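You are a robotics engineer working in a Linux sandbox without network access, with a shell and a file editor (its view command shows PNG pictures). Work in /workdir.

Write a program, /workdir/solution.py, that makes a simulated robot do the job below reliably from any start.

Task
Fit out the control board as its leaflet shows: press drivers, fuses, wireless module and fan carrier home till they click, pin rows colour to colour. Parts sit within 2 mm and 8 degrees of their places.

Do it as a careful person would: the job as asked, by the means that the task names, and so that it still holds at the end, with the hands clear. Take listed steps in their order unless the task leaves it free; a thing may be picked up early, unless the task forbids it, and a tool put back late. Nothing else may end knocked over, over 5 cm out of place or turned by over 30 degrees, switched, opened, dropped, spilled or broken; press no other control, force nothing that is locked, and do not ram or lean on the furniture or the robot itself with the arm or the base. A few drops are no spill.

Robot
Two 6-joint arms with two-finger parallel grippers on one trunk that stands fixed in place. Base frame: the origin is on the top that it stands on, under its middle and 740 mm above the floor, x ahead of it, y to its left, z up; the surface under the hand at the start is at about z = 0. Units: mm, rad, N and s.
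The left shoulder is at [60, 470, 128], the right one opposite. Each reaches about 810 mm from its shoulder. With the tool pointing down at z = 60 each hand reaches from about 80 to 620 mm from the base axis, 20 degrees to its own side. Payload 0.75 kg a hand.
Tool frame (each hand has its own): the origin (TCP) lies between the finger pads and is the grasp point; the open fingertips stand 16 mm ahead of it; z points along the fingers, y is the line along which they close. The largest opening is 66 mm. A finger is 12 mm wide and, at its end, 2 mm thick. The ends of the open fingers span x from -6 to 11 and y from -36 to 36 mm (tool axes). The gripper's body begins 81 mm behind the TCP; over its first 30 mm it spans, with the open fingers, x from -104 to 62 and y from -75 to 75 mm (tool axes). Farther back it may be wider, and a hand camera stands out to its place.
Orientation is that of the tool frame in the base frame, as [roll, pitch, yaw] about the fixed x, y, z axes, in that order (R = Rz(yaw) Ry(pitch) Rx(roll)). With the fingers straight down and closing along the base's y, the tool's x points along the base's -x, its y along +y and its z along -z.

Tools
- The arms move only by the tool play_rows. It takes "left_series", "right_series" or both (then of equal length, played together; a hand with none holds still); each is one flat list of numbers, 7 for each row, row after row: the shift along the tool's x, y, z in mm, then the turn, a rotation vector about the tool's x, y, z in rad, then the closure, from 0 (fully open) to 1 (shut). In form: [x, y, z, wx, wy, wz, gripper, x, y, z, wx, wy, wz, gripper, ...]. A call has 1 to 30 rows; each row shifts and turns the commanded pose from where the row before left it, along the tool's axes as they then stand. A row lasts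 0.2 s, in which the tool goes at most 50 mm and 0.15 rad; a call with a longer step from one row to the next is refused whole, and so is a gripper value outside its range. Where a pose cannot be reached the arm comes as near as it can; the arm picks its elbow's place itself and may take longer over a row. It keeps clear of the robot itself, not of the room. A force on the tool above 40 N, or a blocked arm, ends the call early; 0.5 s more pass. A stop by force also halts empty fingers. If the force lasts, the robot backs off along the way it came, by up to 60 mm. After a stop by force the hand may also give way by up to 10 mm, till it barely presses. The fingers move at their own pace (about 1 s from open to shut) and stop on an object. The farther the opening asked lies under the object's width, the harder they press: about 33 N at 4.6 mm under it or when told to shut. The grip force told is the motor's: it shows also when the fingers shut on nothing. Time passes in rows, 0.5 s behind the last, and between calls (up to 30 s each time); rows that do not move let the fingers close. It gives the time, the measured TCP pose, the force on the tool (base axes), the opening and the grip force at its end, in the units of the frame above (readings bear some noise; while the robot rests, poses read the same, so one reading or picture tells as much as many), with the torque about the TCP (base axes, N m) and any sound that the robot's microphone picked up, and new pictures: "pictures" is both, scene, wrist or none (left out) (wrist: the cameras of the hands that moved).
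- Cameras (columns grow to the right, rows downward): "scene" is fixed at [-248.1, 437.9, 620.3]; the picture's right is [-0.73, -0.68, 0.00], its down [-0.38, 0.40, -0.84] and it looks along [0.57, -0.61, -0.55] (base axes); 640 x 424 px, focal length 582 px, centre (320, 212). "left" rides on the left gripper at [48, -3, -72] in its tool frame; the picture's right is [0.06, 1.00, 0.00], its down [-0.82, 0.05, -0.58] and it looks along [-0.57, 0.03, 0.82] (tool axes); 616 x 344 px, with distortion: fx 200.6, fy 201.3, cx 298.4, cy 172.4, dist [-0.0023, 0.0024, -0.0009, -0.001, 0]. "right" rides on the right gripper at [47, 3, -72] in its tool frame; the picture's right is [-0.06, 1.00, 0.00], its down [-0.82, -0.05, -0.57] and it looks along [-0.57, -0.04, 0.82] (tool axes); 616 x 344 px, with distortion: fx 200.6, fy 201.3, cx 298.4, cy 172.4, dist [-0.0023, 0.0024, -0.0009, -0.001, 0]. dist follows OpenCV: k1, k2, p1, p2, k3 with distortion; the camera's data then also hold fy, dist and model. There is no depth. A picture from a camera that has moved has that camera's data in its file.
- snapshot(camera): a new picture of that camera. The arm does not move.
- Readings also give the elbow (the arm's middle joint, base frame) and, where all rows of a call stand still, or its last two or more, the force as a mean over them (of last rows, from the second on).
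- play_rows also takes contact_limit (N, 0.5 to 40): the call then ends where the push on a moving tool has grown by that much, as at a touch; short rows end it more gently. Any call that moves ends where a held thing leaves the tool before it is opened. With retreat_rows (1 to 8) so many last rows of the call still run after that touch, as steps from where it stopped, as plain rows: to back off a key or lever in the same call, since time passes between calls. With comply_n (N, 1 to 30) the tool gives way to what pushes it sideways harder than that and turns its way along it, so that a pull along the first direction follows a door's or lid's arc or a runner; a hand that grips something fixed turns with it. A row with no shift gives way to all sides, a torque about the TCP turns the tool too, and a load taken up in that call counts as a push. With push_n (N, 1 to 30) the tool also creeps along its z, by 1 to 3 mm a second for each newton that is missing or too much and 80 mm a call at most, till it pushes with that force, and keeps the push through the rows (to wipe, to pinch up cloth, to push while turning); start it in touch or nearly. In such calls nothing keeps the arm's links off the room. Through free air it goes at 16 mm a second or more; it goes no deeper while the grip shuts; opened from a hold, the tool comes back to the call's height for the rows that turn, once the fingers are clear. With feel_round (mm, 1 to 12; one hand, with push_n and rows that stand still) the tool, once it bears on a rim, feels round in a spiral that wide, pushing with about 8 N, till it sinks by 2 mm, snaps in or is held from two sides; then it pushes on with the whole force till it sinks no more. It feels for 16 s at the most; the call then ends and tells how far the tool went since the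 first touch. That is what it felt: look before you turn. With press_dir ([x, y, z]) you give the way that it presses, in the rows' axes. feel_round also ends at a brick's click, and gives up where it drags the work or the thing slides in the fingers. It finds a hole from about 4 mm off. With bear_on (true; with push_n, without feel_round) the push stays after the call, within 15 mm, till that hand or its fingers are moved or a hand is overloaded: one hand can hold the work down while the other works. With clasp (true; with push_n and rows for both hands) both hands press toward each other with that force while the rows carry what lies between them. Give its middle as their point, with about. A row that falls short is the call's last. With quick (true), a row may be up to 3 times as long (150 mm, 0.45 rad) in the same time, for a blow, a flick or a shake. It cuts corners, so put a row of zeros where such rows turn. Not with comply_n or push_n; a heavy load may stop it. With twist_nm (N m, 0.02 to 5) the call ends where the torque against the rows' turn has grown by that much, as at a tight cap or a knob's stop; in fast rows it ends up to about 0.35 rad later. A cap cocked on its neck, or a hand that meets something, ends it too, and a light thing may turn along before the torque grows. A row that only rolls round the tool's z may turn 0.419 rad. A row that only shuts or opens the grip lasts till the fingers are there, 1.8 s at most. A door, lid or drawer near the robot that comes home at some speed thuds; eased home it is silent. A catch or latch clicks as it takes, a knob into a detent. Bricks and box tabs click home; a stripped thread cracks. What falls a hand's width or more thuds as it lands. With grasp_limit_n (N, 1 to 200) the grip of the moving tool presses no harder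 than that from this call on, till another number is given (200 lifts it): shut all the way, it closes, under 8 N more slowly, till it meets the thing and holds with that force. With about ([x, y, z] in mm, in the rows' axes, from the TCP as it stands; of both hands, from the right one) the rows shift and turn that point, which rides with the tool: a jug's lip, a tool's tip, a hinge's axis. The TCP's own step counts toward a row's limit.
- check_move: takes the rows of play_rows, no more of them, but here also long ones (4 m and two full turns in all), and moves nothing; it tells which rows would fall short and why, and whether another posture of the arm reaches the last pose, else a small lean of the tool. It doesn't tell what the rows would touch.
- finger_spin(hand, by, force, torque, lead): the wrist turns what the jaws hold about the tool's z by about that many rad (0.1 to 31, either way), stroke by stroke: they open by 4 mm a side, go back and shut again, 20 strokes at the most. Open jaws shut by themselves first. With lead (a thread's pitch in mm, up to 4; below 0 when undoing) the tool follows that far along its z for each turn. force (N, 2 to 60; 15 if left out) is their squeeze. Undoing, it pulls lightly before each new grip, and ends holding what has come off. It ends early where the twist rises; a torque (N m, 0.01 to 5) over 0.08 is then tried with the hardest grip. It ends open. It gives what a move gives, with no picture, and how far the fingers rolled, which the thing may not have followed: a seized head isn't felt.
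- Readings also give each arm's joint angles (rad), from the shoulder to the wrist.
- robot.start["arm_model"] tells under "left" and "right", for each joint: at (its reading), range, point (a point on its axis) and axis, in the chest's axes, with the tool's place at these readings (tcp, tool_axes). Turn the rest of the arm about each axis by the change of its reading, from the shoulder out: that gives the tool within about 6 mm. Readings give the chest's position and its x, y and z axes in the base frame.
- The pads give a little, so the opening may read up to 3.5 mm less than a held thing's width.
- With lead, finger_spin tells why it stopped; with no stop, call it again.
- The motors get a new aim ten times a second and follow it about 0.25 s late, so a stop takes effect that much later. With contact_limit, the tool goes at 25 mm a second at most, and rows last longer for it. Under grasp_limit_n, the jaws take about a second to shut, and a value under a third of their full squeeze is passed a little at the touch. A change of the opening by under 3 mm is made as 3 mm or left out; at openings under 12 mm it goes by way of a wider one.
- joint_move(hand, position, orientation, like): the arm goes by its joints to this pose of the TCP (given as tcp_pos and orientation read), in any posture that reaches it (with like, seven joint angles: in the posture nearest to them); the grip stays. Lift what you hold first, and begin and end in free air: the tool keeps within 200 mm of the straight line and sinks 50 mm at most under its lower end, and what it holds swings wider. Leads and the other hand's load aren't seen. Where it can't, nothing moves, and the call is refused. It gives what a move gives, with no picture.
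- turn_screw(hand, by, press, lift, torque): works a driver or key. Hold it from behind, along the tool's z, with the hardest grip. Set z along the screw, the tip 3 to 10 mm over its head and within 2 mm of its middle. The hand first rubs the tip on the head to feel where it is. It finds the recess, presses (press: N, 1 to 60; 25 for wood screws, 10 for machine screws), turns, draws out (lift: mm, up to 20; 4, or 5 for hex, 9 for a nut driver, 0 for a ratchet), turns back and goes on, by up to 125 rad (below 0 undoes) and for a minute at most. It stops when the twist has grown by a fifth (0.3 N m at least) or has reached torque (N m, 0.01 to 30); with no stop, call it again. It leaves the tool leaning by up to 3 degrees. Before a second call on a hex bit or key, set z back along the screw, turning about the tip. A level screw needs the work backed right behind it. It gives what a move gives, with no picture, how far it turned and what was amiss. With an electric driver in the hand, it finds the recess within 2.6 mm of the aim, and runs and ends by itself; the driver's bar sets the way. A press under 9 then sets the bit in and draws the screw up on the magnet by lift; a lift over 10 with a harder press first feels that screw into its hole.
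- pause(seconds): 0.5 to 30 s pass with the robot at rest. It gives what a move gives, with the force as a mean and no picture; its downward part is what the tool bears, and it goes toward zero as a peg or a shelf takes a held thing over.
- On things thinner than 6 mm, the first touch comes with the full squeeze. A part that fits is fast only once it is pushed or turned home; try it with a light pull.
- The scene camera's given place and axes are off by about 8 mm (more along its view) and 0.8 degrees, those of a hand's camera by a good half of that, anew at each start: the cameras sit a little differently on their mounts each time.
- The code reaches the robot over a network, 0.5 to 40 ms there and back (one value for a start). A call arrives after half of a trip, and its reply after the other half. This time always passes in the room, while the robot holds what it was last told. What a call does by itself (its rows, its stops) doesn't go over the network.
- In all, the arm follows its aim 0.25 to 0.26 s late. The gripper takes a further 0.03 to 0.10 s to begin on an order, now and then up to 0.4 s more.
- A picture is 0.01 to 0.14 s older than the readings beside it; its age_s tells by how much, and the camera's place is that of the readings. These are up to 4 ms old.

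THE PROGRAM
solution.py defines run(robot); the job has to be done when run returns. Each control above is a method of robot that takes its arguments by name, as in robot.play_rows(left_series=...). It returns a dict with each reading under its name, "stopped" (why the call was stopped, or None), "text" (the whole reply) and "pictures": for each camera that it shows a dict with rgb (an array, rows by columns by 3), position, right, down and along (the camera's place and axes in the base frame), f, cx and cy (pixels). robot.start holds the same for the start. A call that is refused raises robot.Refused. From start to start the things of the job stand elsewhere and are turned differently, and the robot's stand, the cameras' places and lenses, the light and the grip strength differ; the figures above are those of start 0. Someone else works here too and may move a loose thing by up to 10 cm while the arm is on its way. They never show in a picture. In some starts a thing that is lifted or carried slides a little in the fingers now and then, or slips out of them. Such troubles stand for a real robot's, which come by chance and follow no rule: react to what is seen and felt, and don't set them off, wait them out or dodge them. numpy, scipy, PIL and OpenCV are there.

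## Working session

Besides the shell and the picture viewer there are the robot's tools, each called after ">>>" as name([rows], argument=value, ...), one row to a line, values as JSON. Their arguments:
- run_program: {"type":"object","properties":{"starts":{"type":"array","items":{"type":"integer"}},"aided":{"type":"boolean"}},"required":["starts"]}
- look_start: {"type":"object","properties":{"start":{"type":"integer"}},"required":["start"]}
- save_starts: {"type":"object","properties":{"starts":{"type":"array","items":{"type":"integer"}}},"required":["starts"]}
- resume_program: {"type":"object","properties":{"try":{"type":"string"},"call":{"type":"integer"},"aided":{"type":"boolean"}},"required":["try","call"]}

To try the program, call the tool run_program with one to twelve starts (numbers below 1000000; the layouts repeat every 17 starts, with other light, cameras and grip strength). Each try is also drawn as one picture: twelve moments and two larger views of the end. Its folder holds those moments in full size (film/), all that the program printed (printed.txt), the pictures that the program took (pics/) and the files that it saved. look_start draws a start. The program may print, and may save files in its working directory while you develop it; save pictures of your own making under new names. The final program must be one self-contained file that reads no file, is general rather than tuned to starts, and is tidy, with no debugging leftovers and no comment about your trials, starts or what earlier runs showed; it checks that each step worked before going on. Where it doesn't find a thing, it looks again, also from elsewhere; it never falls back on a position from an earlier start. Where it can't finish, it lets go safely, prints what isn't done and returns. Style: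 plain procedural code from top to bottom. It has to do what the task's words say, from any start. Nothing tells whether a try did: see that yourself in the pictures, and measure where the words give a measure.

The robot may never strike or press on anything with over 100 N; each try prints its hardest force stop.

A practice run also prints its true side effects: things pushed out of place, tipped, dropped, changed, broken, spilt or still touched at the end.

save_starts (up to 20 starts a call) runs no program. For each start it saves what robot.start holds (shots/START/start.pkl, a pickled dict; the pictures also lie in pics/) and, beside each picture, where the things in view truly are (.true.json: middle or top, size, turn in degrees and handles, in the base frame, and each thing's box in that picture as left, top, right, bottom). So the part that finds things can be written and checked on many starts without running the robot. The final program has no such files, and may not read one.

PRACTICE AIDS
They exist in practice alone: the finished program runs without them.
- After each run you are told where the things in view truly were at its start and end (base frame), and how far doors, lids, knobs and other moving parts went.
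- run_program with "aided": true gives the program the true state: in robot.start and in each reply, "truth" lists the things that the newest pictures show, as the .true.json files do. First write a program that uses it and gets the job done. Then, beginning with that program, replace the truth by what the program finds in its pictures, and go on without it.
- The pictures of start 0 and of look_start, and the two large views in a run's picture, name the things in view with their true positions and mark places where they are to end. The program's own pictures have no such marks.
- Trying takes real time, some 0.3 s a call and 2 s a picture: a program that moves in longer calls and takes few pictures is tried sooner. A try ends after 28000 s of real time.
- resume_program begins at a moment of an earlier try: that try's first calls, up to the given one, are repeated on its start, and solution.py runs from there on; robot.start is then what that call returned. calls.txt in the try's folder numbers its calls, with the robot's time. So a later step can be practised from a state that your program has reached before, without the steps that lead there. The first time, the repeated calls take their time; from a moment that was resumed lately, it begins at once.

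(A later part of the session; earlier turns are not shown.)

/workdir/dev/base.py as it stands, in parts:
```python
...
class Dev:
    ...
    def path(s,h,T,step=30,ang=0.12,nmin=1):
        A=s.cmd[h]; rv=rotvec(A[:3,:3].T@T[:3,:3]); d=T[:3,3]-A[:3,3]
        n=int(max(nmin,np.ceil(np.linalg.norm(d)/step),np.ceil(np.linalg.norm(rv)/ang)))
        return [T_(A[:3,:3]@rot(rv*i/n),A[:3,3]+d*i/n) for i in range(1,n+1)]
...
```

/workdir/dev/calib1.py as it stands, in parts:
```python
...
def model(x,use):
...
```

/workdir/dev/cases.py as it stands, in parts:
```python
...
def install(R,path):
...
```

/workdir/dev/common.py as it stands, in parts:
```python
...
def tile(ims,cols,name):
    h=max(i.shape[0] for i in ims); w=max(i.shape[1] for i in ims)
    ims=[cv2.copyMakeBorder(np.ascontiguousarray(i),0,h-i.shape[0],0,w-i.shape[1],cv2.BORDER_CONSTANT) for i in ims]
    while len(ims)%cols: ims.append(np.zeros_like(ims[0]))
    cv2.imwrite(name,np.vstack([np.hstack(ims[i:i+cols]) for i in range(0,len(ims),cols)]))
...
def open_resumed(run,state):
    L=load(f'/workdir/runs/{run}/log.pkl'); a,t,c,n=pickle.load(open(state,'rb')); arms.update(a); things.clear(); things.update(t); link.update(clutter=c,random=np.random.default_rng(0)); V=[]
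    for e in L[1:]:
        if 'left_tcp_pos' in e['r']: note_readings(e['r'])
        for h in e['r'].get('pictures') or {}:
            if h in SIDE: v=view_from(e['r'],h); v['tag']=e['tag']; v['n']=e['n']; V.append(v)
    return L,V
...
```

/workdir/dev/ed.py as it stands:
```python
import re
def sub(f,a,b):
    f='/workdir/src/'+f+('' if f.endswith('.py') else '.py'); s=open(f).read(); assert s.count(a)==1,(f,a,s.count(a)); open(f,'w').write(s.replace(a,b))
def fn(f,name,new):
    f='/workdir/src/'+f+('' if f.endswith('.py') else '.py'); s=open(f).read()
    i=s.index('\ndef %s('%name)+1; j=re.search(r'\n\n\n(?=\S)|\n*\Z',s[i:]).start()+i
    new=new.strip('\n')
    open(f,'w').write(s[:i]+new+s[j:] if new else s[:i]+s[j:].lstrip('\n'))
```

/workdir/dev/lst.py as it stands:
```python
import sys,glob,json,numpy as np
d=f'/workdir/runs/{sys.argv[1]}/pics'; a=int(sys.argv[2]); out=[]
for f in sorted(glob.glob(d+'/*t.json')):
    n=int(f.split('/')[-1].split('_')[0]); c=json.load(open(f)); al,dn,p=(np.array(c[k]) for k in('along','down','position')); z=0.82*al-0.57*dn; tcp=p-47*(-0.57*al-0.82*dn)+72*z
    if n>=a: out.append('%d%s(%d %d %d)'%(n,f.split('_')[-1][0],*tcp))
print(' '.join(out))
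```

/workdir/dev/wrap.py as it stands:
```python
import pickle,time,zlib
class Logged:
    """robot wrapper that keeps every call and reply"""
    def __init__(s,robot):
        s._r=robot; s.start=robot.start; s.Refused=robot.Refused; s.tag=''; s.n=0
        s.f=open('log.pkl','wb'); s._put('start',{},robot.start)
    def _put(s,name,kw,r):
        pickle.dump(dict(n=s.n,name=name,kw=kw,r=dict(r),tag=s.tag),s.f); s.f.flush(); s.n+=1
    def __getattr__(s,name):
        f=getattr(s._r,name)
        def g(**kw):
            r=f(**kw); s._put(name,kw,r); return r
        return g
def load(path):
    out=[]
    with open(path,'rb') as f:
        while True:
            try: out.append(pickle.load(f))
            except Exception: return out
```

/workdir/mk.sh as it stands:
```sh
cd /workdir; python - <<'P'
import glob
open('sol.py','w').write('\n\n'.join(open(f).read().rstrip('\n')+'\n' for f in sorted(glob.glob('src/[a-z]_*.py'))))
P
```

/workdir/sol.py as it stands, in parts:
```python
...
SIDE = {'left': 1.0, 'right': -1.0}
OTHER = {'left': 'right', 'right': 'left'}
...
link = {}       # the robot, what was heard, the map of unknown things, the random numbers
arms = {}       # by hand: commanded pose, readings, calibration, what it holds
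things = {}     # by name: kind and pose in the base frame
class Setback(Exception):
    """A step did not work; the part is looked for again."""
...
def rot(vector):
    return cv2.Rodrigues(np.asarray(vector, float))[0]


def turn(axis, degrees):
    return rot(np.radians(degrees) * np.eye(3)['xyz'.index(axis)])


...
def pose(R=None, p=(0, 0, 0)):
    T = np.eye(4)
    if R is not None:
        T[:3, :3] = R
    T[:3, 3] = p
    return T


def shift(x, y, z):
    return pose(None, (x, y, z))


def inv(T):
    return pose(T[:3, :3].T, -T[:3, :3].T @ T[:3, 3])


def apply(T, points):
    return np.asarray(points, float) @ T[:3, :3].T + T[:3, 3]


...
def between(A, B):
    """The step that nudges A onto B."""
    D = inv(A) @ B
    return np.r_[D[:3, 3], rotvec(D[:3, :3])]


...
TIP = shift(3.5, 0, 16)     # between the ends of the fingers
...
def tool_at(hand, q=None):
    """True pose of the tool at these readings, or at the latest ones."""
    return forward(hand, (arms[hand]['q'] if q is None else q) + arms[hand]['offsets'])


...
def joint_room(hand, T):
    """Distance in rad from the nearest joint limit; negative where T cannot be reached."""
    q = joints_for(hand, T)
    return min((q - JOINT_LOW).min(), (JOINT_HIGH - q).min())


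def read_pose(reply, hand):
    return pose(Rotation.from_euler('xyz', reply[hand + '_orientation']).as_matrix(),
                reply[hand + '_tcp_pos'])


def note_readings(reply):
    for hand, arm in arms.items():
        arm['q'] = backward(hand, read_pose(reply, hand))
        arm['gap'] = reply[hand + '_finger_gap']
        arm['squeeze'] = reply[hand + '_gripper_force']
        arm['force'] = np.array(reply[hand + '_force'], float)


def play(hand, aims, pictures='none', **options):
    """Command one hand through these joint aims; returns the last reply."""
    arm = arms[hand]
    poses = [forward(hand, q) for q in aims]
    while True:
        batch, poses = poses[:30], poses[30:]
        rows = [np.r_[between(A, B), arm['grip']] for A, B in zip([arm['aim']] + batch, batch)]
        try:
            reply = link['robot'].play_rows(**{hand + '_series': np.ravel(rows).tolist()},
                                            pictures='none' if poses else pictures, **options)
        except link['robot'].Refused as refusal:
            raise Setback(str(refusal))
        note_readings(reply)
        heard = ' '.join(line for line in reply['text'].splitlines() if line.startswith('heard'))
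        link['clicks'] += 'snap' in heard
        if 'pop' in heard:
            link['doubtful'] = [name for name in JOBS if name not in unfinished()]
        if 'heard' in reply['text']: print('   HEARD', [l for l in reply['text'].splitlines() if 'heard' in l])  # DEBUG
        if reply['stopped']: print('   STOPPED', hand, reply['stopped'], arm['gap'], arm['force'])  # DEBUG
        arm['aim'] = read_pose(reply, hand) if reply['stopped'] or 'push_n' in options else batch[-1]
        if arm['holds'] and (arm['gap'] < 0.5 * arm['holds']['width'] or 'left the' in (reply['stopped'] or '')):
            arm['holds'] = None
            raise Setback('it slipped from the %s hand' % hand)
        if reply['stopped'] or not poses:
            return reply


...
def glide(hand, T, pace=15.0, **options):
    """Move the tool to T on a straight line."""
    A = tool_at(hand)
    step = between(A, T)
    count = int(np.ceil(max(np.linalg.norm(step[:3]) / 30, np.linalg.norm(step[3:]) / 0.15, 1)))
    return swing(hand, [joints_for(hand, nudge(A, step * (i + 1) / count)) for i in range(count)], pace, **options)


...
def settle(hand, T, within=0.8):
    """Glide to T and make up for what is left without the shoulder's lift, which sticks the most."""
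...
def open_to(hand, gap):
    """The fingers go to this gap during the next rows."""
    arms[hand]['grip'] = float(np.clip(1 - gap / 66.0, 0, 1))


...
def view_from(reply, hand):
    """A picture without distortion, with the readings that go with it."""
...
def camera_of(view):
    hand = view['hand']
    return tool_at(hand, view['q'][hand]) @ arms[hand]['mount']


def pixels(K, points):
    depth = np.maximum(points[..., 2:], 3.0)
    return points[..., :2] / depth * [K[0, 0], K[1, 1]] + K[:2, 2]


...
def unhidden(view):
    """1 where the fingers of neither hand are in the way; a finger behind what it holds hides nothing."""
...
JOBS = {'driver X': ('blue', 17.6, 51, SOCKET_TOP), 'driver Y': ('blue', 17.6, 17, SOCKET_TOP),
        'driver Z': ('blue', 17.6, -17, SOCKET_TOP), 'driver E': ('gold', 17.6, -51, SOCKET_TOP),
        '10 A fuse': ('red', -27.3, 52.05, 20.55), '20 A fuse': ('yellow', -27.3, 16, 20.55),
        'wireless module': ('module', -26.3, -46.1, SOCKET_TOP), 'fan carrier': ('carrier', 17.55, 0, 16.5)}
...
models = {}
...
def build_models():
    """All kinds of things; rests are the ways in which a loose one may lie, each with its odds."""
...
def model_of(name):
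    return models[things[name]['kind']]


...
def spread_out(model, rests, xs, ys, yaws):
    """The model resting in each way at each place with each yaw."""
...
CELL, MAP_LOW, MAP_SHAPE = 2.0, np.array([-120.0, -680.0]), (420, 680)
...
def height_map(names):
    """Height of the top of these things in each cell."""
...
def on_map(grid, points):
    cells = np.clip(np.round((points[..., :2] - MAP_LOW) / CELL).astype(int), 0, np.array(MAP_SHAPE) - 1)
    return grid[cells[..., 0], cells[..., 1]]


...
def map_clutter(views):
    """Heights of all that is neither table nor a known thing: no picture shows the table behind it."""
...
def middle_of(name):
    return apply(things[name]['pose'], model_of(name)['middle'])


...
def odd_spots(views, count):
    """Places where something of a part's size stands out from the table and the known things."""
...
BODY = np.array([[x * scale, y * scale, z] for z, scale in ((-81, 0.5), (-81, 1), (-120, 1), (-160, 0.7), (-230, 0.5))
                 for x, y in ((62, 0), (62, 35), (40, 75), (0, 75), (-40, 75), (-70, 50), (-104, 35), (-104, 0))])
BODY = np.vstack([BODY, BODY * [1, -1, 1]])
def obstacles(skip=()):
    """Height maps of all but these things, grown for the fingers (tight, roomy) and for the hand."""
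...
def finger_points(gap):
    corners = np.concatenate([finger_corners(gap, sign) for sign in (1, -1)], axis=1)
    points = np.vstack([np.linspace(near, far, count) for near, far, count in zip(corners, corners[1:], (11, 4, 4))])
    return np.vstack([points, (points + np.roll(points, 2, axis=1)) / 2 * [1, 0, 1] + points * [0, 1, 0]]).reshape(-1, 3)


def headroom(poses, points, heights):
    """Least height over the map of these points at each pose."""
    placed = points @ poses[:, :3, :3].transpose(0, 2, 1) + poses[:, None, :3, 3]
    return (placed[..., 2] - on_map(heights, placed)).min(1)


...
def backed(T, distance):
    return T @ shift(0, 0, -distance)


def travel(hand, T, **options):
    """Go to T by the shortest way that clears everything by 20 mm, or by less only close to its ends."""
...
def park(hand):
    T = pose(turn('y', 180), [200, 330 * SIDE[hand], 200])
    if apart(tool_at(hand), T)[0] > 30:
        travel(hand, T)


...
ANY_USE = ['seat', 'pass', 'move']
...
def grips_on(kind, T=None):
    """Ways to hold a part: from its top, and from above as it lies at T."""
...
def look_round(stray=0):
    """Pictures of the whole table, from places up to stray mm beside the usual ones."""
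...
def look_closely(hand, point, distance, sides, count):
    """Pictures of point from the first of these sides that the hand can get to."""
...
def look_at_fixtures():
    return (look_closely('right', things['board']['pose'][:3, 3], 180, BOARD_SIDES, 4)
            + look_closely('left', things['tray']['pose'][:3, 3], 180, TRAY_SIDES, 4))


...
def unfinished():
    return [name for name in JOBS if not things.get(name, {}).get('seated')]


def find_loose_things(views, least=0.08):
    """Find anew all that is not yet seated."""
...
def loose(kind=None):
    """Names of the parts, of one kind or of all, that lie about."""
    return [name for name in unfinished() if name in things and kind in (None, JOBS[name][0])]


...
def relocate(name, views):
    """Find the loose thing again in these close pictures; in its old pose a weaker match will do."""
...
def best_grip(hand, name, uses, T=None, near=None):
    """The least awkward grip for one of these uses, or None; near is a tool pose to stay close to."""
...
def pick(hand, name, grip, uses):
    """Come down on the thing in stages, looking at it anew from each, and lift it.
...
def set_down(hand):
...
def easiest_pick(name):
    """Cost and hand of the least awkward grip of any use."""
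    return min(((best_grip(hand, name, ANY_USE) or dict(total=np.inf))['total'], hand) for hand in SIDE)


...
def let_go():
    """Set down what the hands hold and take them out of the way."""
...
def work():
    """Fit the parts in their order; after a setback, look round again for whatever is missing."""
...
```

View /workdir/v/seq.png

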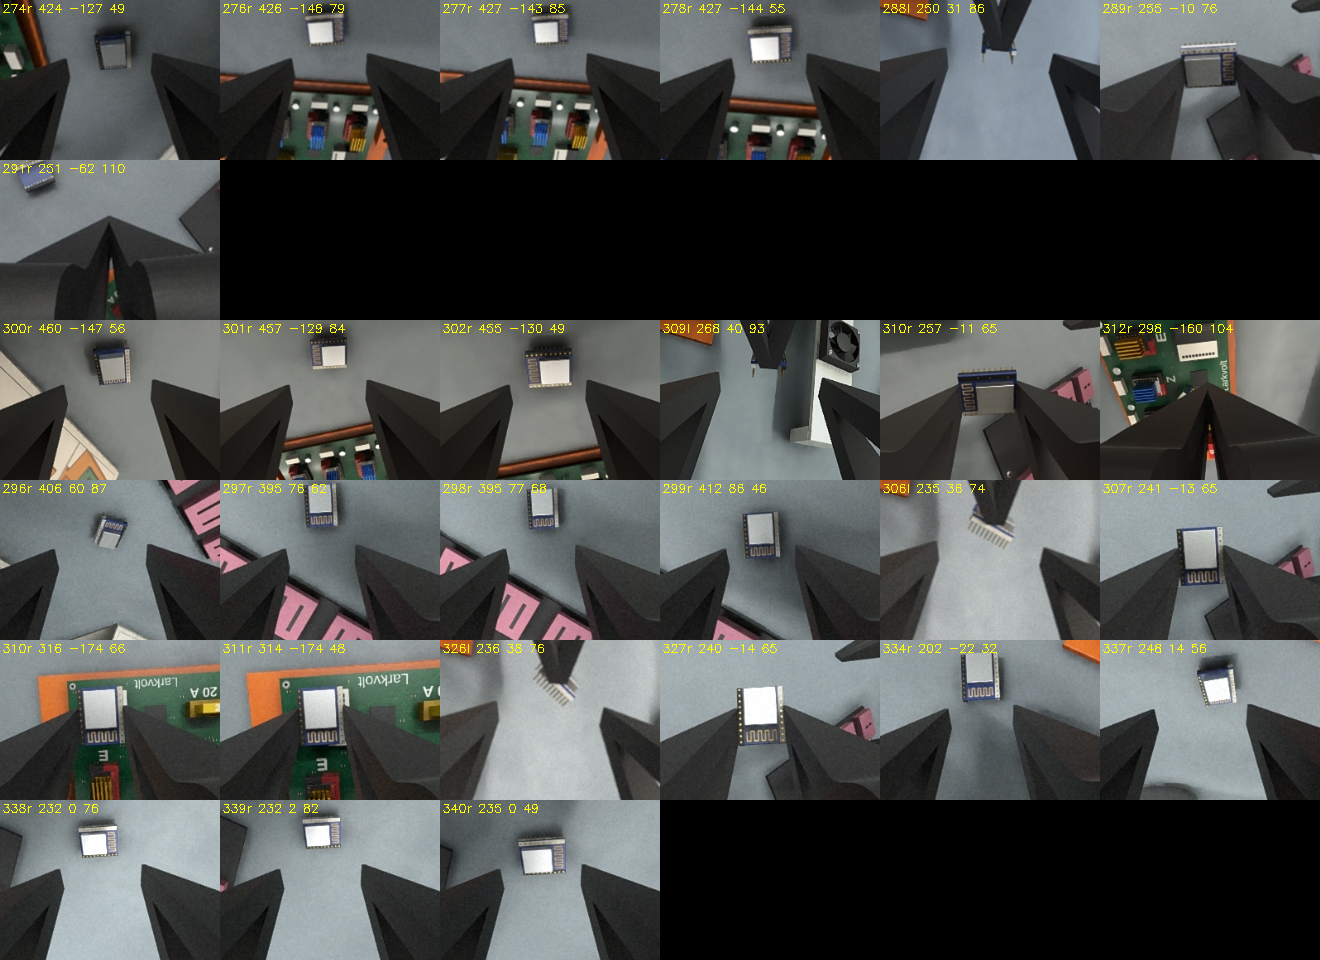

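```bash
cd /workdir/runs; for d in 01[89]_* 02[01248]_* 03[129]_*; do f=$d/dev.txt; [ -f $f ] || f=$d/printed.txt; echo "$d: $(grep -v '^ \|^==\|^cpu\|all parts' $f | sed 's/it slipped from the/SLIP/; s/the .* is not where it was/MOVED/' | tr '\n' ';' | cut -c1-230) $(grep -c SLID $f)"; done | grep -v ':  0$'; ls -d 01[89]_* 02[01248]_* 03[129]_* | wc -l
```

```text
018_start0: driver Z: the grip missed;driver Z: the right hand did not get there;right hand: the right hand did not get there;wireless module: no way to grip the wireless module; 0
018_start14: driver X: it is not home;driver Y: the right hand did not get there;driver Y: the grip missed; 0
018_start16: wireless module: it is not home;wireless module: no way to grip the wireless module;wireless module: the left hand did not get there;wireless module: no way to grip the wireless module;wireless module: no way to grip the wireless  0
018_start3: driver X: the grip missed;driver Y: no way to grip it;10 A fuse: the grip missed;20 A fuse: it is not to be seen;20 A fuse: no way to grip it;20 A fuse: the left hand did not get there;left hand: the left hand did not get there;20 0
018_start6: driver Y: it is not where it was;10 A fuse: no way to grip it;10 A fuse: no way to grip it;wireless module: it is not home;wireless module: no way to grip the wireless module;wireless module: no way to grip the wireless module;wir 0
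018_start7: driver E: the right hand did not get there;10 A fuse: the grip missed;10 A fuse: the grip missed;wireless module: it is not home; 0
019_start3: 20 A fuse: no way to grip the 20 A fuse;20 A fuse: no way to grip the 20 A fuse; 0
020_start1: driver X: the grip missed;driver Y: the grip missed; 0
020_start2: driver X: the grip missed;driver X: MOVED;wireless module: it sits badly in the fingers; 0
020_start4: driver Y: MOVED;10 A fuse: the grip missed;10 A fuse: SLIP right hand; 0
020_start5: 10 A fuse: SLIP right hand;10 A fuse: no way to grip the 10 A fuse;10 A fuse: no way to grip the 10 A fuse;10 A fuse: no way to grip the 10 A fuse;10 A fuse: no way to grip the 10 A fuse;10 A fuse: no way to grip the 10 A fuse;10  0
020_start8: wireless module: it sits badly in the fingers; 0
020_start9: wireless module: the grip missed; 0
021_start11: 10 A fuse: SLIP left hand; 0
021_start12: wireless module: it sits badly in the fingers;wireless module: it sits badly in the fingers;wireless module: it sits badly in the fingers; 0
021_start13: 20 A fuse: MOVED; 0
021_start15: driver Z: the grip missed;driver Z: no way to grip the driver Z;driver Z: no way to grip the driver Z; 0
024_start19: wireless module: MOVED;wireless module: it sits badly in the fingers;wireless module: it sits badly in the fingers;wireless module: it sits badly in the fingers;wireless module: the grip missed;fan carrier: no way to grip the fan  0
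024_start22: fan carrier: the right hand did not get there;right hand: SLIP right hand;fan carrier: the grip missed;fan carrier: the grip missed;fan carrier: the grip missed;fan carrier: it does not go in;right hand: SLIP right hand;fan carrie 1
024_start32:  1
028_start172: fan carrier: SLIP right hand;fan carrier: it is not to be seen;fan carrier: it is not to be seen;fan carrier: it is not to be seen;fan carrier: it is not to be seen;fan carrier: it is not to be seen;fan carrier: it is not to be se 1
028_start173: driver E: MOVED;20 A fuse: MOVED;20 A fuse: MOVED;20 A fuse: MOVED;20 A fuse: MOVED;20 A fuse: MOVED;20 A fuse: MOVED;20 A fuse: the grip missed;20 A fuse: MOVED;not done: 20 A fuse, wireless module, fan carrier; 0
031_start172: driver Y: MOVED;wireless module: it sits badly in the fingers; 0
031_start173: driver Y: MOVED;wireless module: the grip missed; 1
031_start176: 20 A fuse: SLIP left hand;wireless module: SLIP right hand;wireless module: the right hand cannot take it over;wireless module: the right hand cannot take it over;wireless module: the right hand cannot take it over;wireless module 0
031_start179: 20 A fuse: MOVED; 0
032_start180: 10 A fuse: MOVED; 0
032_start182: driver Y: MOVED;driver E: MOVED;driver E: no way to grip the driver E;wireless module: no way to grip the wireless module;wireless module: no way to grip the wireless module;right hand: no free way; 0
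032_start183: 20 A fuse: MOVED; 0
032_start184: wireless module: SLIP right hand;fan carrier: SLIP right hand; 0
039_start3406:  1
039_start3411: driver X: MOVED; 0
55
```

```bash
cd /workdir/dev; ls ../runs/039_start3409/ | head -30; cat > t85.py <<'E'
# where on the table can a part be gripped?
from common import *
import glob
run=sys.argv[1]; kindname=sys.argv[2]; step=int(sys.argv[3])
build_models()
st=sorted(glob.glob(f'/workdir/runs/{run}/state_*.pkl'),key=lambda p:int(p.split('_')[-1][:-4]))[0]
a,t,c,n=pickle.load(open(st,'rb')); arms.update(a); things.update(t); link.update(clutter=c,random=np.random.default_rng(0))
for n in JOBS: things.pop(n,None)
kind=JOBS[kindname][0]; model=models[kind]; rng=np.random.default_rng(0)
H=np.maximum(height_map(things),link['clutter'])
img=cv2.cvtColor(np.clip(H*2,0,200).astype(np.uint8),cv2.COLOR_GRAY2BGR)
bad=0;tot=0;t0=time.process_time()
for x in range(-20,660,step):
  for y in range(-340,360,step):
    p=np.array([x,y,0.])+np.r_[rng.uniform(-step/2,step/2,2),0]
    rest=model['rests'][rng.choice([0,1] if kind in('red','yellow') else [1,2,1,2,0] if kind!='module' else [0,0,3,1])]
    T=spread_out(model,[rest],[p[0]],[p[1]],[rng.uniform(0,360)])[0]
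    if on_map(height_map(things),apply(T,model['points'])).max()>0 or np.hypot(*p[:2])<55: continue
    things[kindname]=dict(kind=kind,pose=T); cost,hand=easiest_pick(kindname); del things[kindname]
    cell=((p[:2]-MAP_LOW)/CELL).astype(int); tot+=1; bad+=cost==np.inf
    cv2.circle(img,(int(cell[1]),int(cell[0])),3,(0,0,255) if cost==np.inf else (0,255,255) if cost>15 else (0,255,0),-1)
print(bad,tot,time.process_time()-t0)
cv2.imwrite(f'/workdir/v/t85_{kind}.png',img[::-1,::-1][:,130:560])
E
python t85.py 039_start3409 "10 A fuse" 25 & python t85.py 039_start3409 "driver X" 25; wait; python -c "
import cv2,numpy as np
cv2.imwrite('/workdir/v/t85.png',cv2.resize(np.hstack([cv2.imread('/workdir/v/t85_%s.png'%i) for i in ('red','blue')]),None,fx=1.4,fy=1.4))"
```

```text
calls.txt
cases.pkl
dev.txt
film
film.png
log.pkl
pics
printed.txt
solution.py
state_125.pkl
state_155.pkl
state_187.pkl
state_213.pkl
state_23.pkl
state_263.pkl
state_54.pkl
state_92.pkl
69 544 58.86227422100001
61 536 82.519004708
```

View /workdir/v/t85.png

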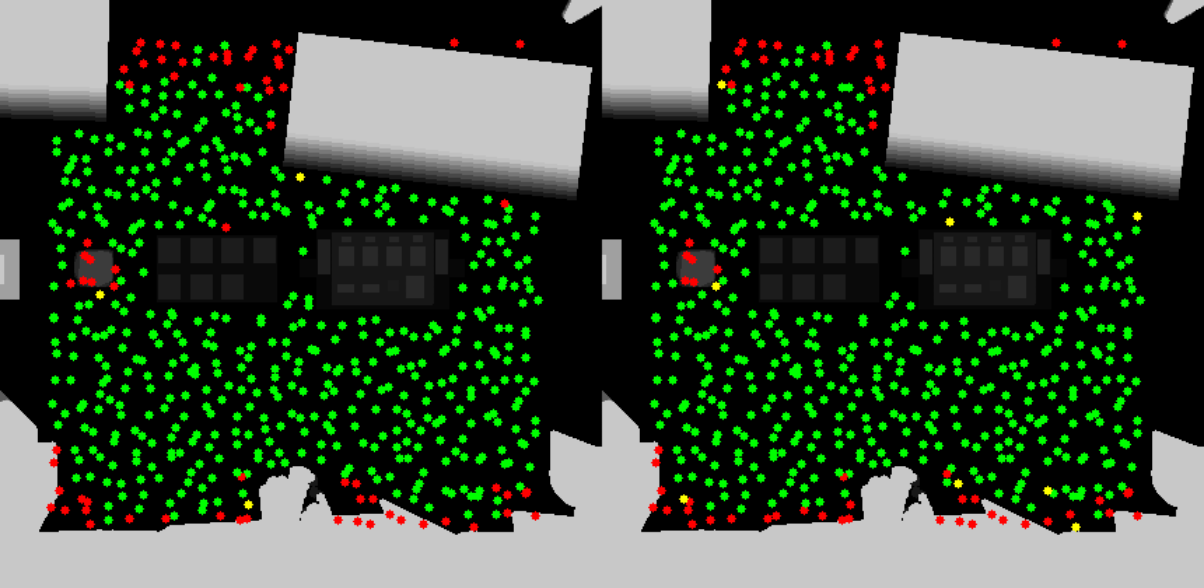

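```bash
cd /workdir/dev; python lst.py 038_start3409 185 | cut -c1-900; grep "==" ../runs/039_start3409/dev.txt; sed -n '150,185p' ../runs/038_start3409/calls.txt | tr '\n' ';'
```

```text
186r(344 -180 73) 188l(127 104 46) 189l(134 75 77) 192l(209 104 169) 193l(272 438 176) 194l(297 209 171) 195l(285 298 171) 196l(404 163 166) 197l(357 -15 166) 199r(201 -48 172) 200r(318 -331 170) 202r(308 -239 172) 203r(289 -244 173) 205r(393 -161 162) 208l(207 94 169) 209l(260 450 156) 210l(301 208 167) 211l(293 282 161) 212l(403 153 150) 213l(364 -24 165) 215r(211 -56 168) 216r(330 -320 169) 217r(289 -258 155) 219r(308 -246 162) 221r(398 -173 158) 224l(231 90 130) 225l(229 464 143) 226l(285 228 146) 227l(320 313 147) 228l(442 126 146) 229l(371 -3 133) 231r(216 -56 148) 232r(347 -342 169) 233r(316 -253 156) 234r(294 -230 158) 237r(422 -141 160) 238r(285 -139 88) 239r(338 -158 100) 240r(327 -135 103) 242r(338 -127 103) 244l(278 116 81) 245l(331 154 91) 246l(338 113 101) 247l(329 115 104) 250l(195 105 159) 251l(210 494 151) 252l(313 171 160) 253l(339 306 128) 254l(448 157 125) 255l(329 -3
== driver X 0 call 23 cpu 51
== driver Y 0 call 54 cpu 57
== driver Z 0 call 92 cpu 66
== driver E 0 call 125 cpu 73
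== 10 A fuse 0 call 155 cpu 81
== 20 A fuse 0 call 187 cpu 88
== wireless module 0 call 213 cpu 94
== fan carrier 0 call 263 cpu 106
150 388.2 s play_rows;151 389.0 s play_rows;152 389.7 s play_rows;153 401.9 s play_rows;154 402.8 s play_rows;155 404.4 s play_rows;156 409.9 s play_rows;157 413.9 s play_rows;158 418.3 s play_rows;159 424.9 s play_rows;160 427.1 s play_rows;161 430.1 s play_rows;162 433.3 s play_rows;163 435.7 s play_rows;164 437.5 s play_rows;165 439.3 s play_rows;166 444.7 s play_rows;167 447.0 s play_rows;168 449.6 s play_rows;169 451.8 s play_rows;170 453.8 s play_rows;171 460.4 s play_rows;172 462.2 s play_rows;173 484.8 s play_rows;174 486.9 s play_rows;175 489.9 s play_rows;176 493.1 s play_rows;177 495.7 s play_rows;178 497.7 s play_rows;179 499.5 s play_rows;180 505.1 s play_rows;181 507.5 s play_rows;182 509.9 s play_rows;183 512.1 s play_rows;184 513.9 s play_rows;185 520.5 s play_rows;
```

```bash
cd /workdir/dev; cat > e.py <<'E'
from ed import *
fn('g_survey','search','''
def search(kind, stray):
    """Look round again, and ever more closely till a part of this kind is found; straying far, always closely.

    Where there seems to be no room to grip it, look at what is around it."""
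    def nearer_hand(point):
        return 'left' if point[1] > 0 else 'right'

    views = look_round(stray)
    find_loose_things(views)
    if not loose(kind) or stray > 50:
        views += look_at_fixtures()
        find_loose_things(views)
    if not loose(kind) or stray > 50:
        for point in odd_spots(views, 6):
            sides = [(azimuth, 65) for azimuth in link['random'].permutation(np.arange(0, 360, 30))]
            views += look_closely(nearer_hand(point), point, 140, sides, 1)
        find_loose_things(views, -0.05)
    if loose(kind) and min(easiest_pick(name)[0] for name in loose(kind)) == np.inf:
        point = middle_of(loose(kind)[0])
        for distance, azimuths in ((250, range(0, 360, 90)), (200, range(45, 360, 90))):
            views += look_closely(nearer_hand(point), point, distance, [(azimuth, 70) for azimuth in azimuths], 4)
            map_clutter(views)
        find_loose_things(views, -0.05)
''')
E
python e.py; cd ..; sh mk.sh; python - <<'E'
import pickle,sys
sys.path[:0]=['/workdir','/workdir/dev']
a,t,c,n=pickle.load(open('runs/039_start3409/state_155.pkl','rb')); print(list(t),[k for k in t if t[k].get('seated')]); del t['10 A fuse']
pickle.dump((a,t,c,n),open('runs/039_start3409/state_moved.pkl','wb'))
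E
cat >> dev/devrun.py <<'E'
def borrowed(robot,state):
    """resume with the state of another try of the same start"""
    so=sys.stdout; sys.stdout=open('dev.txt','w',buffering=1)
    import cases; R=Logged(robot); cases.install(R,'cases.pkl'); link['hook']=hook
    a,t,c,n=pickle.load(open(state,'rb')); link.update(robot=R,random=np.random.default_rng(0),clutter=c,clicks=0,misses=0,doubtful=[],blocked=[]); arms.update(a); things.update(t); note_readings(robot.start)
    for h in arms: arms[h].update(aim=read_pose(robot.start,h),grip=0.0,holds=None)
    build_models(); work(); let_go(); print('unfinished',unfinished()); sys.stdout=so
E
cat > solution.py <<'E'
import sys; sys.path[:0]=['/workdir','/workdir/dev']
import devrun
def run(robot): devrun.borrowed(robot,'/workdir/runs/039_start3409/state_moved.pkl')
E
```

```text
['board', 'tray', 'leaflet', 'second leaflet', 'extruder', 'fan carrier', '20 A fuse', '10 A fuse', 'wireless module', 'driver X', 'driver Y', 'driver Z', 'driver E'] ['driver X', 'driver Y', 'driver Z', 'driver E']
```

>>> resume_program(try="038_start3409", call=160, aided=true)

```text
start 3409: the program ran to its end; ended at 1375 s after 159 calls; force stops 0; side effects: none; picture: runs/040_start3409/film.png
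truly, at the start (base frame, mm): blue motor driver middle [421.0, 214.0, 7.0], turned 64.0 degrees; blue motor driver middle [191.0, -95.0, 7.0], turned 8.0 degrees; blue motor driver middle [162.0, 20.0, 7.0], turned 158.0 degrees; gold motor driver middle [293.0, 17.0, 10.0], turned -127.0 degrees; red fuse middle [116.0, 74.0, 3.0], turned 73.0 degrees; yellow fuse middle [217.0, 25.0, 3.0], turned -131.0 degrees; wireless module middle [474.0, 88.0, 7.0], turned 94.0 degrees; fan carrier middle [221.0, -325.0, 24.0], turned -36.0 degrees; cover nut middle [331.0, 428.0, 97.0], turned -90.0 degrees; spare gear middle [331.0, 284.0, 25.0], turned -90.0 degrees; extruder cover middle [331.0, 474.0, 85.0], turned -90.0 degrees; stripped gear middle [331.0, 463.0, 68.0], turned -84.0 degrees; cover nut middle [331.0, 518.0, 97.0], turned -90.0 degrees; board leaflet middle [544.0, -203.0, 133.0], turned -97.0 degrees; extruder leaflet middle [635.0, 474.0, 133.0], turned -90.0 degrees
truly, at the end (base frame, mm): blue motor driver middle [349.0, -143.0, 25.0], turned -90.0 degrees; blue motor driver middle [349.0, -110.0, 25.0], turned -90.0 degrees; blue motor driver middle [349.0, -76.0, 26.0], turned -90.0 degrees; gold motor driver middle [349.0, -178.0, 25.0], turned -90.0 degrees; red fuse middle [21.0, 72.0, 3.0], turned 73.0 degrees; yellow fuse middle [217.0, 25.0, 3.0], turned -131.0 degrees; fan carrier middle [221.0, -325.0, 24.0], turned -36.0 degrees; cover nut middle [331.0, 428.0, 97.0], turned -90.0 degrees; extruder cover middle [331.0, 474.0, 85.0], turned -90.0 degrees; spare gear middle [331.0, 284.0, 25.0], turned -90.0 degrees; stripped gear middle [331.0, 463.0, 68.0], turned -84.0 degrees; cover nut middle [331.0, 518.0, 97.0], turned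 -90.0 degrees; board leaflet middle [544.0, -203.0, 133.0], turned -97.0 degrees
```

```bash
cd /workdir/dev; grep -v "carrier \[" ../runs/040_start3409/dev.txt | head -30; cat > t86.py <<'E'
from common import *
import glob
build_models()
st=sorted(glob.glob(f'/workdir/runs/040_start3409/state_*.pkl'),key=lambda p:int(p.split('_')[-1][:-4])); print(st)
a,t,c,n=pickle.load(open(st[int(sys.argv[1])],'rb')); arms.update(a); things.update(t); link.update(clutter=c,random=np.random.default_rng(0))
name='10 A fuse'; T=things[name]['pose']; print(middle_of(name),T[:3,:3])
maps=obstacles([name])
for hand in ['left']:
  for g in grips_on('red',T):
    if g['cost']%1>0.9 or True:
        tool=T@g['tool']; poses=np.array([backed(tool,d) for d in (0,8,20,45)])
        reach=min(joint_room(hand,U) for U in poses[[0,-1]]); body=headroom(poses,BODY,maps[2]).min(); f=headroom(poses,finger_points(g['width']+5),maps[0]).min()
        if f>0 and body>-100: print(hand,g['use'],g['axis'],tool[:3,2],'x',tool[:3,0],'reach %.2f body %.0f fing %.1f'%(reach,body,f))
H=np.maximum(height_map(things),link['clutter'])
cv2.imwrite('/workdir/v/t86.png',cv2.resize(np.clip(H*2,0,200).astype(np.uint8)[::-1,::-1][200:,200:480],None,fx=2,fy=2))
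E
python t86.py 1 | awk 'NR<6 || NR%3==0' | head -40
```

```text
== 10 A fuse 0 call 0 cpu 9
10 A fuse: no way to grip the 10 A fuse
== 10 A fuse 1 call 14 cpu 38
10 A fuse: no way to grip the 10 A fuse
== 10 A fuse 2 call 14 cpu 38
10 A fuse: no way to grip the 10 A fuse
== 10 A fuse 3 call 37 cpu 105
10 A fuse: no way to grip the 10 A fuse
== 10 A fuse 4 call 60 cpu 168
10 A fuse: no way to grip the 10 A fuse
== 10 A fuse 5 call 85 cpu 286
10 A fuse: no way to grip the 10 A fuse
== 10 A fuse 6 call 110 cpu 411
10 A fuse: no way to grip the 10 A fuse
== 10 A fuse 7 call 134 cpu 511
10 A fuse: no way to grip the 10 A fuse
unfinished ['10 A fuse', '20 A fuse', 'wireless module', 'fan carrier']
['/workdir/runs/040_start3409/state_0.pkl', '/workdir/runs/040_start3409/state_14.pkl', '/workdir/runs/040_start3409/state_37.pkl', '/workdir/runs/040_start3409/state_60.pkl', '/workdir/runs/040_start3409/state_85.pkl', '/workdir/runs/040_start3409/state_110.pkl', '/workdir/runs/040_start3409/state_134.pkl']
[30.43 68.87  1.85] [[ 0.    0.28 -0.96]
 [ 0.    0.96  0.28]
 [ 1.   -0.    0.  ]]
left move 2 [-0.18 -0.59 -0.79] x [-0.22 -0.76  0.62] reach -0.03 body -27 fing 0.2
left move 2 [-0.18 -0.59 -0.79] x [-0.22 -0.76  0.62] reach -0.03 body -27 fing 0.8
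```

View /workdir/v/t86.png

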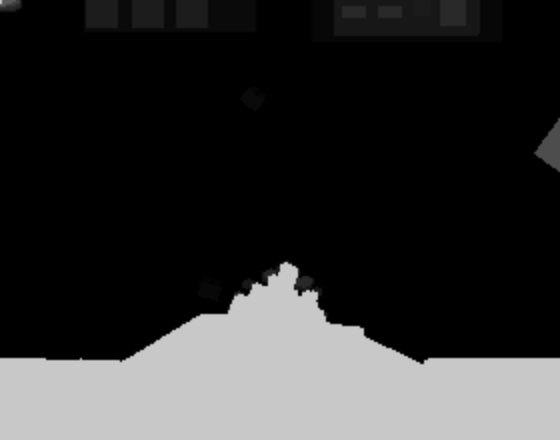

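```bash
cd /workdir/dev; cat > t87.py <<'E'
from common import *
L,V=open_resumed('040_start3409','/workdir/runs/040_start3409/state_14.pkl'); build_models()
ims=[]
for v in V:
    if 10<=v['n']<=14 or 33<=v['n']<=37:
        im=np.ascontiguousarray(v['rgb'][...,::-1]); C=inv(camera_of(v)); print(v['n'],v['hand'],camera_of(v)[:3,3])
        for r,z in ((45,0),(20,60),(20,130)):
            pts=pixels(v['K'],apply(C,[[r*np.cos(a),r*np.sin(a),z] for a in np.linspace(0,6.3,30)]))
            cv2.polylines(im,[pts.astype(np.int32)],False,(0,255,255),1)
        if v['hand']=='left': ims.append(im)
tile(ims[:4],2,'/workdir/v/t87.png')
E
python t87.py
```

```text
10 right [ 299.38 -221.43  250.8 ]
11 right [ 299.3  -220.28  249.89]
13 right [ 399.43 -158.02  251.89]
33 left [218.76 110.83 137.15]
34 left [334.38 199.37 151.66]
35 left [367.58 107.93 175.33]
36 left [312.08 130.3  175.18]
```

View /workdir/v/t87.png

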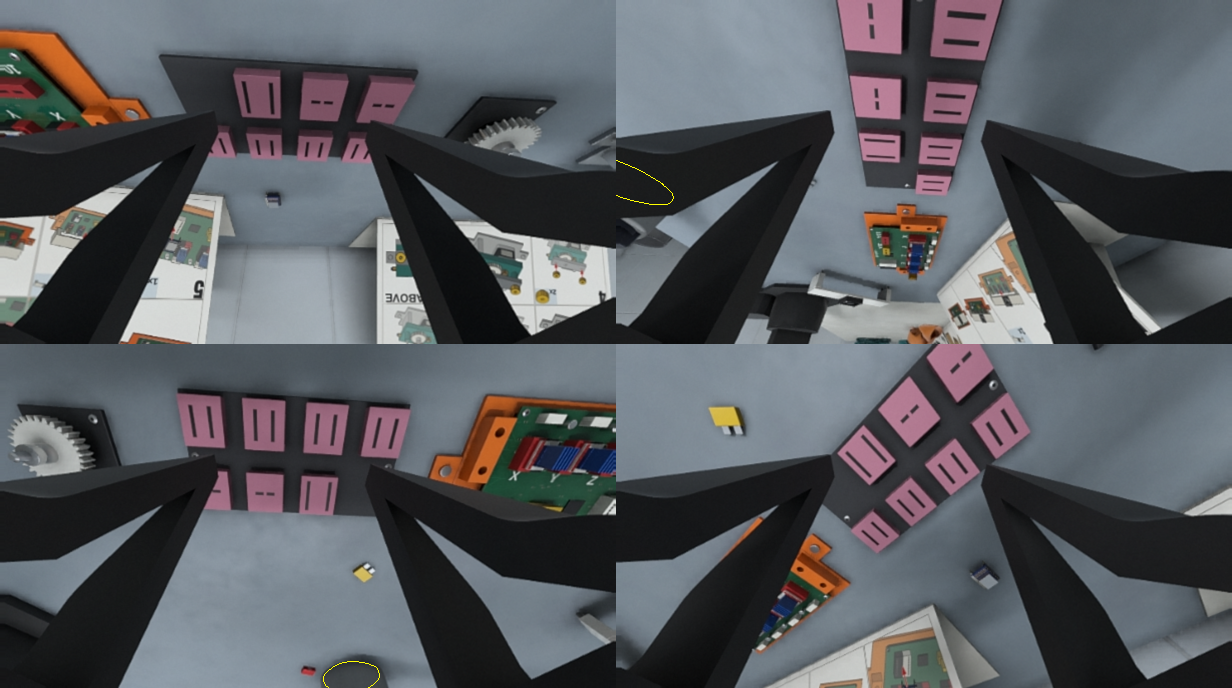

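```bash
cd /workdir/dev; cat > t87.py <<'E'
from common import *
L,V=open_resumed('040_start3409','/workdir/runs/040_start3409/state_14.pkl'); build_models()
ims=[]
near=sorted(V,key=lambda v:np.linalg.norm(camera_of(v)[:2,3])+1000*(unhidden(v)[tuple(np.clip(pixels(v['K'],apply(inv(camera_of(v)),[0,0,40.]))[::-1].astype(int),0,[343,615]))]==0)+1000*(not 10<pixels(v['K'],apply(inv(camera_of(v)),[0,0,40.]))[1]<340))
for v in near[:3]:
        im=np.ascontiguousarray(v['rgb'][...,::-1]); C=inv(camera_of(v)); print(v['n'],v['hand'],camera_of(v)[:3,3])
        for r,z in ((45,0),(20,60),(20,130)):
            pts=pixels(v['K'],apply(C,[[r*np.cos(a),r*np.sin(a),z] for a in np.linspace(0,6.3,30)]))
            cv2.polylines(im,[pts.astype(np.int32)],False,(0,255,255),1)
        ims.append(im)
ims.append(cv2.imread('/workdir/start0/pics/000_scene.png')[80:,:616])
tile(ims[:4],2,'/workdir/v/t87.png')
E
python t87.py
```

```text
144 right [ 223.67 -135.61  203.7 ]
87 left [219.61 492.1  243.88]
111 left [145.85  24.06 186.26]
```

View /workdir/v/t87.png

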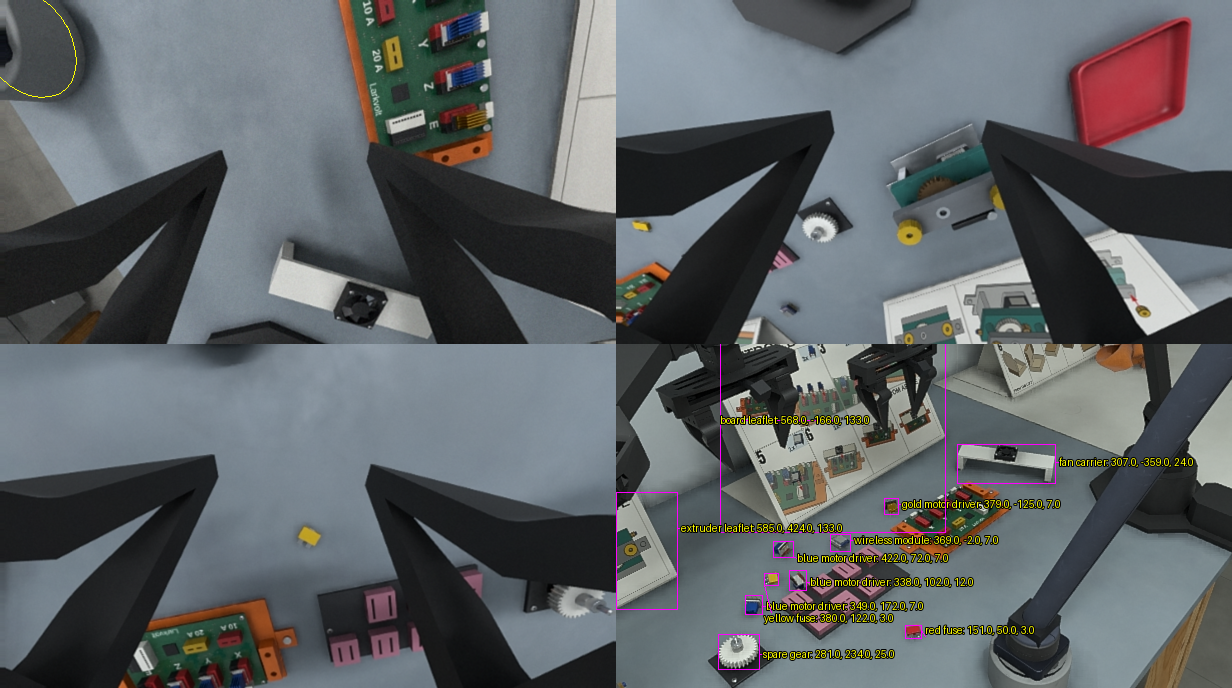

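```bash
cd /workdir; cp src_036/g_survey.py src/g_survey.py; cd dev; cat > e.py <<'E'
from ed import *
fn('h_work','shift_aside','''
def plan_shove(name, hands, turns):
    """Hand, first tool pose and stroke with which the shut fingers push a part to where it is easier to grip."""
    T, model, middle = things[name]['pose'], model_of(name), middle_of(name)
    points, fingers, plans = apply(T, model['points']), finger_points(0), []
    maps, bare = obstacles(), obstacles([name])
    tools = np.array([pose(R, middle * [1, 1, 0]) @ inv(TIP) for R in turns])
    tools[:, 2, 3] += 1 + max(points[:, 2].min(), 0) - headroom(tools, fingers, np.zeros(MAP_SHAPE))
    for way in (heading(azimuth, 0) for azimuth in range(0, 360, 30)):
        path = np.array([shift(*(length * way)) @ T for length in (10, 20, 30, 45)])
        if headroom(path, model['points'], bare[0]).min() < -1.5:
            continue
        behind = 10 - ((points - middle) @ way).min()
        firsts, stroke = shift(*(-behind * way)) @ tools, 55 * way
        stages = [(backed(firsts, distance), maps) for distance in (0, 20, 60)]
        stages += [(shift(*(share * stroke)) @ firsts, bare) for share in (0.25, 0.5, 0.75, 1)]
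        body = np.min([headroom(poses, BODY, heights[2]) for poses, heights in stages], axis=0)
        free = np.min([headroom(poses, fingers, heights[0]) for poses, heights in stages], axis=0) > 0.2
        cost = min([40] + [grip['total'] for grip in (best_grip(hand, name, ANY_USE, path[-1]) for hand in SIDE) if grip])
        cost += np.linalg.norm(path[-1, :2, 3] - (230, 0)) / 10
        for i, hand in itertools.product(np.nonzero(free & (body > -6))[0], hands):
            reach = min(joint_room(hand, stages[k][0][i]) for k in (0, 2, -1))
            if reach > 0.03:
                plans.append((cost + 20 * firsts[i, 2, 2] + max(15 - body[i], 0) / 3 + 20 * max(0.2 - reach, 0),
                              hand, firsts[i], stroke))
    if not plans:
        raise Setback('no way to grip or push the %s' % name)
    return min(plans, key=lambda each: each[0])[1:]


def shove(name):
    """Push a part that cannot be gripped some way along the table."""
    turns = [rot(np.radians(lean) * heading(azimuth, 0)) @ turn('z', spin) @ turn('y', 180)
             for lean, azimuth in [(0, 0), *itertools.product((20, 40), range(0, 360, 30))] for spin in range(0, 360, 30)]
    hand, first, _ = plan_shove(name, SIDE, turns)
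    print('   shove', hand, first[:3, 2].round(2), first[:3, 3].round(), _.round())  # DEBUG
    park(OTHER[hand])
    open_to(hand, 0)
    relocate(name, [view_from(travel(hand, backed(first, 60), pictures='wrist'), hand)])
    _, first, stroke = plan_shove(name, [hand], turns)
    print('   shove', hand, first[:3, 2].round(2), first[:3, 3].round(), stroke.round())  # DEBUG
    travel(hand, backed(first, 25))
    settle(hand, first, 1.5)
    print('   at', between(first, tool_at(hand)).round(2), arms[hand]['force'])  # DEBUG
    glide(hand, shift(*stroke) @ first, 6)
    print('   at', (tool_at(hand) - shift(*stroke) @ first)[:3, 3].round(2), arms[hand]['force'])  # DEBUG
    things[name]['pose'] = shift(*(0.85 * stroke)) @ things[name]['pose']
    view = view_from(glide(hand, backed(tool_at(hand), 60), pictures='wrist'), hand)
    relocate(name, [view])


def shift_aside(name):
    cost, hand = easiest_pick(name)
    if cost == np.inf:
        shove(name)
    elif pick(hand, name, best_grip(hand, name, ANY_USE), ANY_USE):
        set_down(hand)
''')
E
python e.py; cd ..; sh mk.sh; cd dev; cat > t88.py <<'E'
from common import *
import glob
build_models()
st=sorted(glob.glob(f'/workdir/runs/040_start3409/state_*.pkl'),key=lambda p:int(p.split('_')[-1][:-4]))
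turns = [rot(np.radians(lean) * heading(azimuth, 0)) @ turn('z', spin) @ turn('y', 180)
             for lean, azimuth in [(0, 0), *itertools.product((20, 40), range(0, 360, 30))] for spin in range(0, 360, 30)]
for s in st[1:]:
    a,t,c,n=pickle.load(open(s,'rb')); arms.update(a); things.clear(); things.update(t); link.update(clutter=c,random=np.random.default_rng(0))
    name='10 A fuse'; t0=time.process_time()
    try: h,f,st_=plan_shove(name,SIDE,turns); print(middle_of(name),h,f[:3,2],f[:3,0],f[:3,3],st_,time.process_time()-t0)
    except Setback as e: print(middle_of(name),e)
E
python t88.py
```

```text
[30.43 68.87  1.85] left [-0.56 -0.32 -0.77] [ 0.1  -0.94  0.32] [20.65 87.9  14.61] [ 47.63 -27.5    0.  ] 1.1115257610000011
[28.67 70.91  3.23] left [-0.56 -0.32 -0.77] [ 0.1  -0.94  0.32] [19.03 89.85 15.4 ] [ 47.63 -27.5    0.  ] 0.9835261559999999
[21.21 73.41  2.31] left [-0.56 -0.32 -0.77] [-0.76  0.56  0.32] [14.98 86.88 14.61] [ 47.63 -27.5    0.  ] 1.1012208779999995
[29.69 68.19  1.25] left [-0.56 -0.32 -0.77] [ 0.1  -0.94  0.32] [16.78 76.63 14.61] [55.  0.  0.] 1.2313392640000007
[28.18 71.18  2.97] left [-0.56 -0.32 -0.77] [-0.66 -0.38  0.64] [17.97 77.66 14.81] [55.  0.  0.] 1.0774059999999999
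[26.89 71.13  2.42] left [-0.56 -0.32 -0.77] [ 0.1  -0.94  0.32] [17.07 90.17 14.61] [ 47.63 -27.5    0.  ] 1.0096542049999986
```

>>> resume_program(try="038_start3409", call=160, aided=true)

```text
start 3409: the program ran to its end; ended at 910 s after 174 calls; force stops 0; side effects: none; picture: runs/041_start3409/film.png
truly, at the start (base frame, mm): blue motor driver middle [421.0, 214.0, 7.0], turned 64.0 degrees; blue motor driver middle [191.0, -95.0, 7.0], turned 8.0 degrees; blue motor driver middle [162.0, 20.0, 7.0], turned 158.0 degrees; gold motor driver middle [293.0, 17.0, 10.0], turned -127.0 degrees; red fuse middle [116.0, 74.0, 3.0], turned 73.0 degrees; yellow fuse middle [217.0, 25.0, 3.0], turned -131.0 degrees; wireless module middle [474.0, 88.0, 7.0], turned 94.0 degrees; fan carrier middle [221.0, -325.0, 24.0], turned -36.0 degrees; cover nut middle [331.0, 428.0, 97.0], turned -90.0 degrees; spare gear middle [331.0, 284.0, 25.0], turned -90.0 degrees; extruder cover middle [331.0, 474.0, 85.0], turned -90.0 degrees; stripped gear middle [331.0, 463.0, 68.0], turned -84.0 degrees; cover nut middle [331.0, 518.0, 97.0], turned -90.0 degrees; board leaflet middle [544.0, -203.0, 133.0], turned -97.0 degrees; extruder leaflet middle [635.0, 474.0, 133.0], turned -90.0 degrees
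truly, at the end (base frame, mm): blue motor driver middle [349.0, -76.0, 26.0], turned -90.0 degrees; red fuse middle [304.0, -74.0, 23.0], turned 90.0 degrees; yellow fuse middle [304.0, -110.0, 23.0], turned 90.0 degrees; wireless module middle [305.0, -173.0, 21.0], turned -90.0 degrees; fan carrier middle [349.0, -126.0, 32.0], turned 90.0 degrees; cover nut middle [331.0, 428.0, 97.0], turned -90.0 degrees; extruder cover middle [331.0, 474.0, 85.0], turned -90.0 degrees; spare gear middle [331.0, 284.0, 25.0], turned -90.0 degrees; stripped gear middle [331.0, 463.0, 68.0], turned -84.0 degrees; cover nut middle [331.0, 518.0, 97.0], turned -90.0 degrees; board leaflet middle [544.0, -203.0, 133.0], turned -97.0 degrees
```

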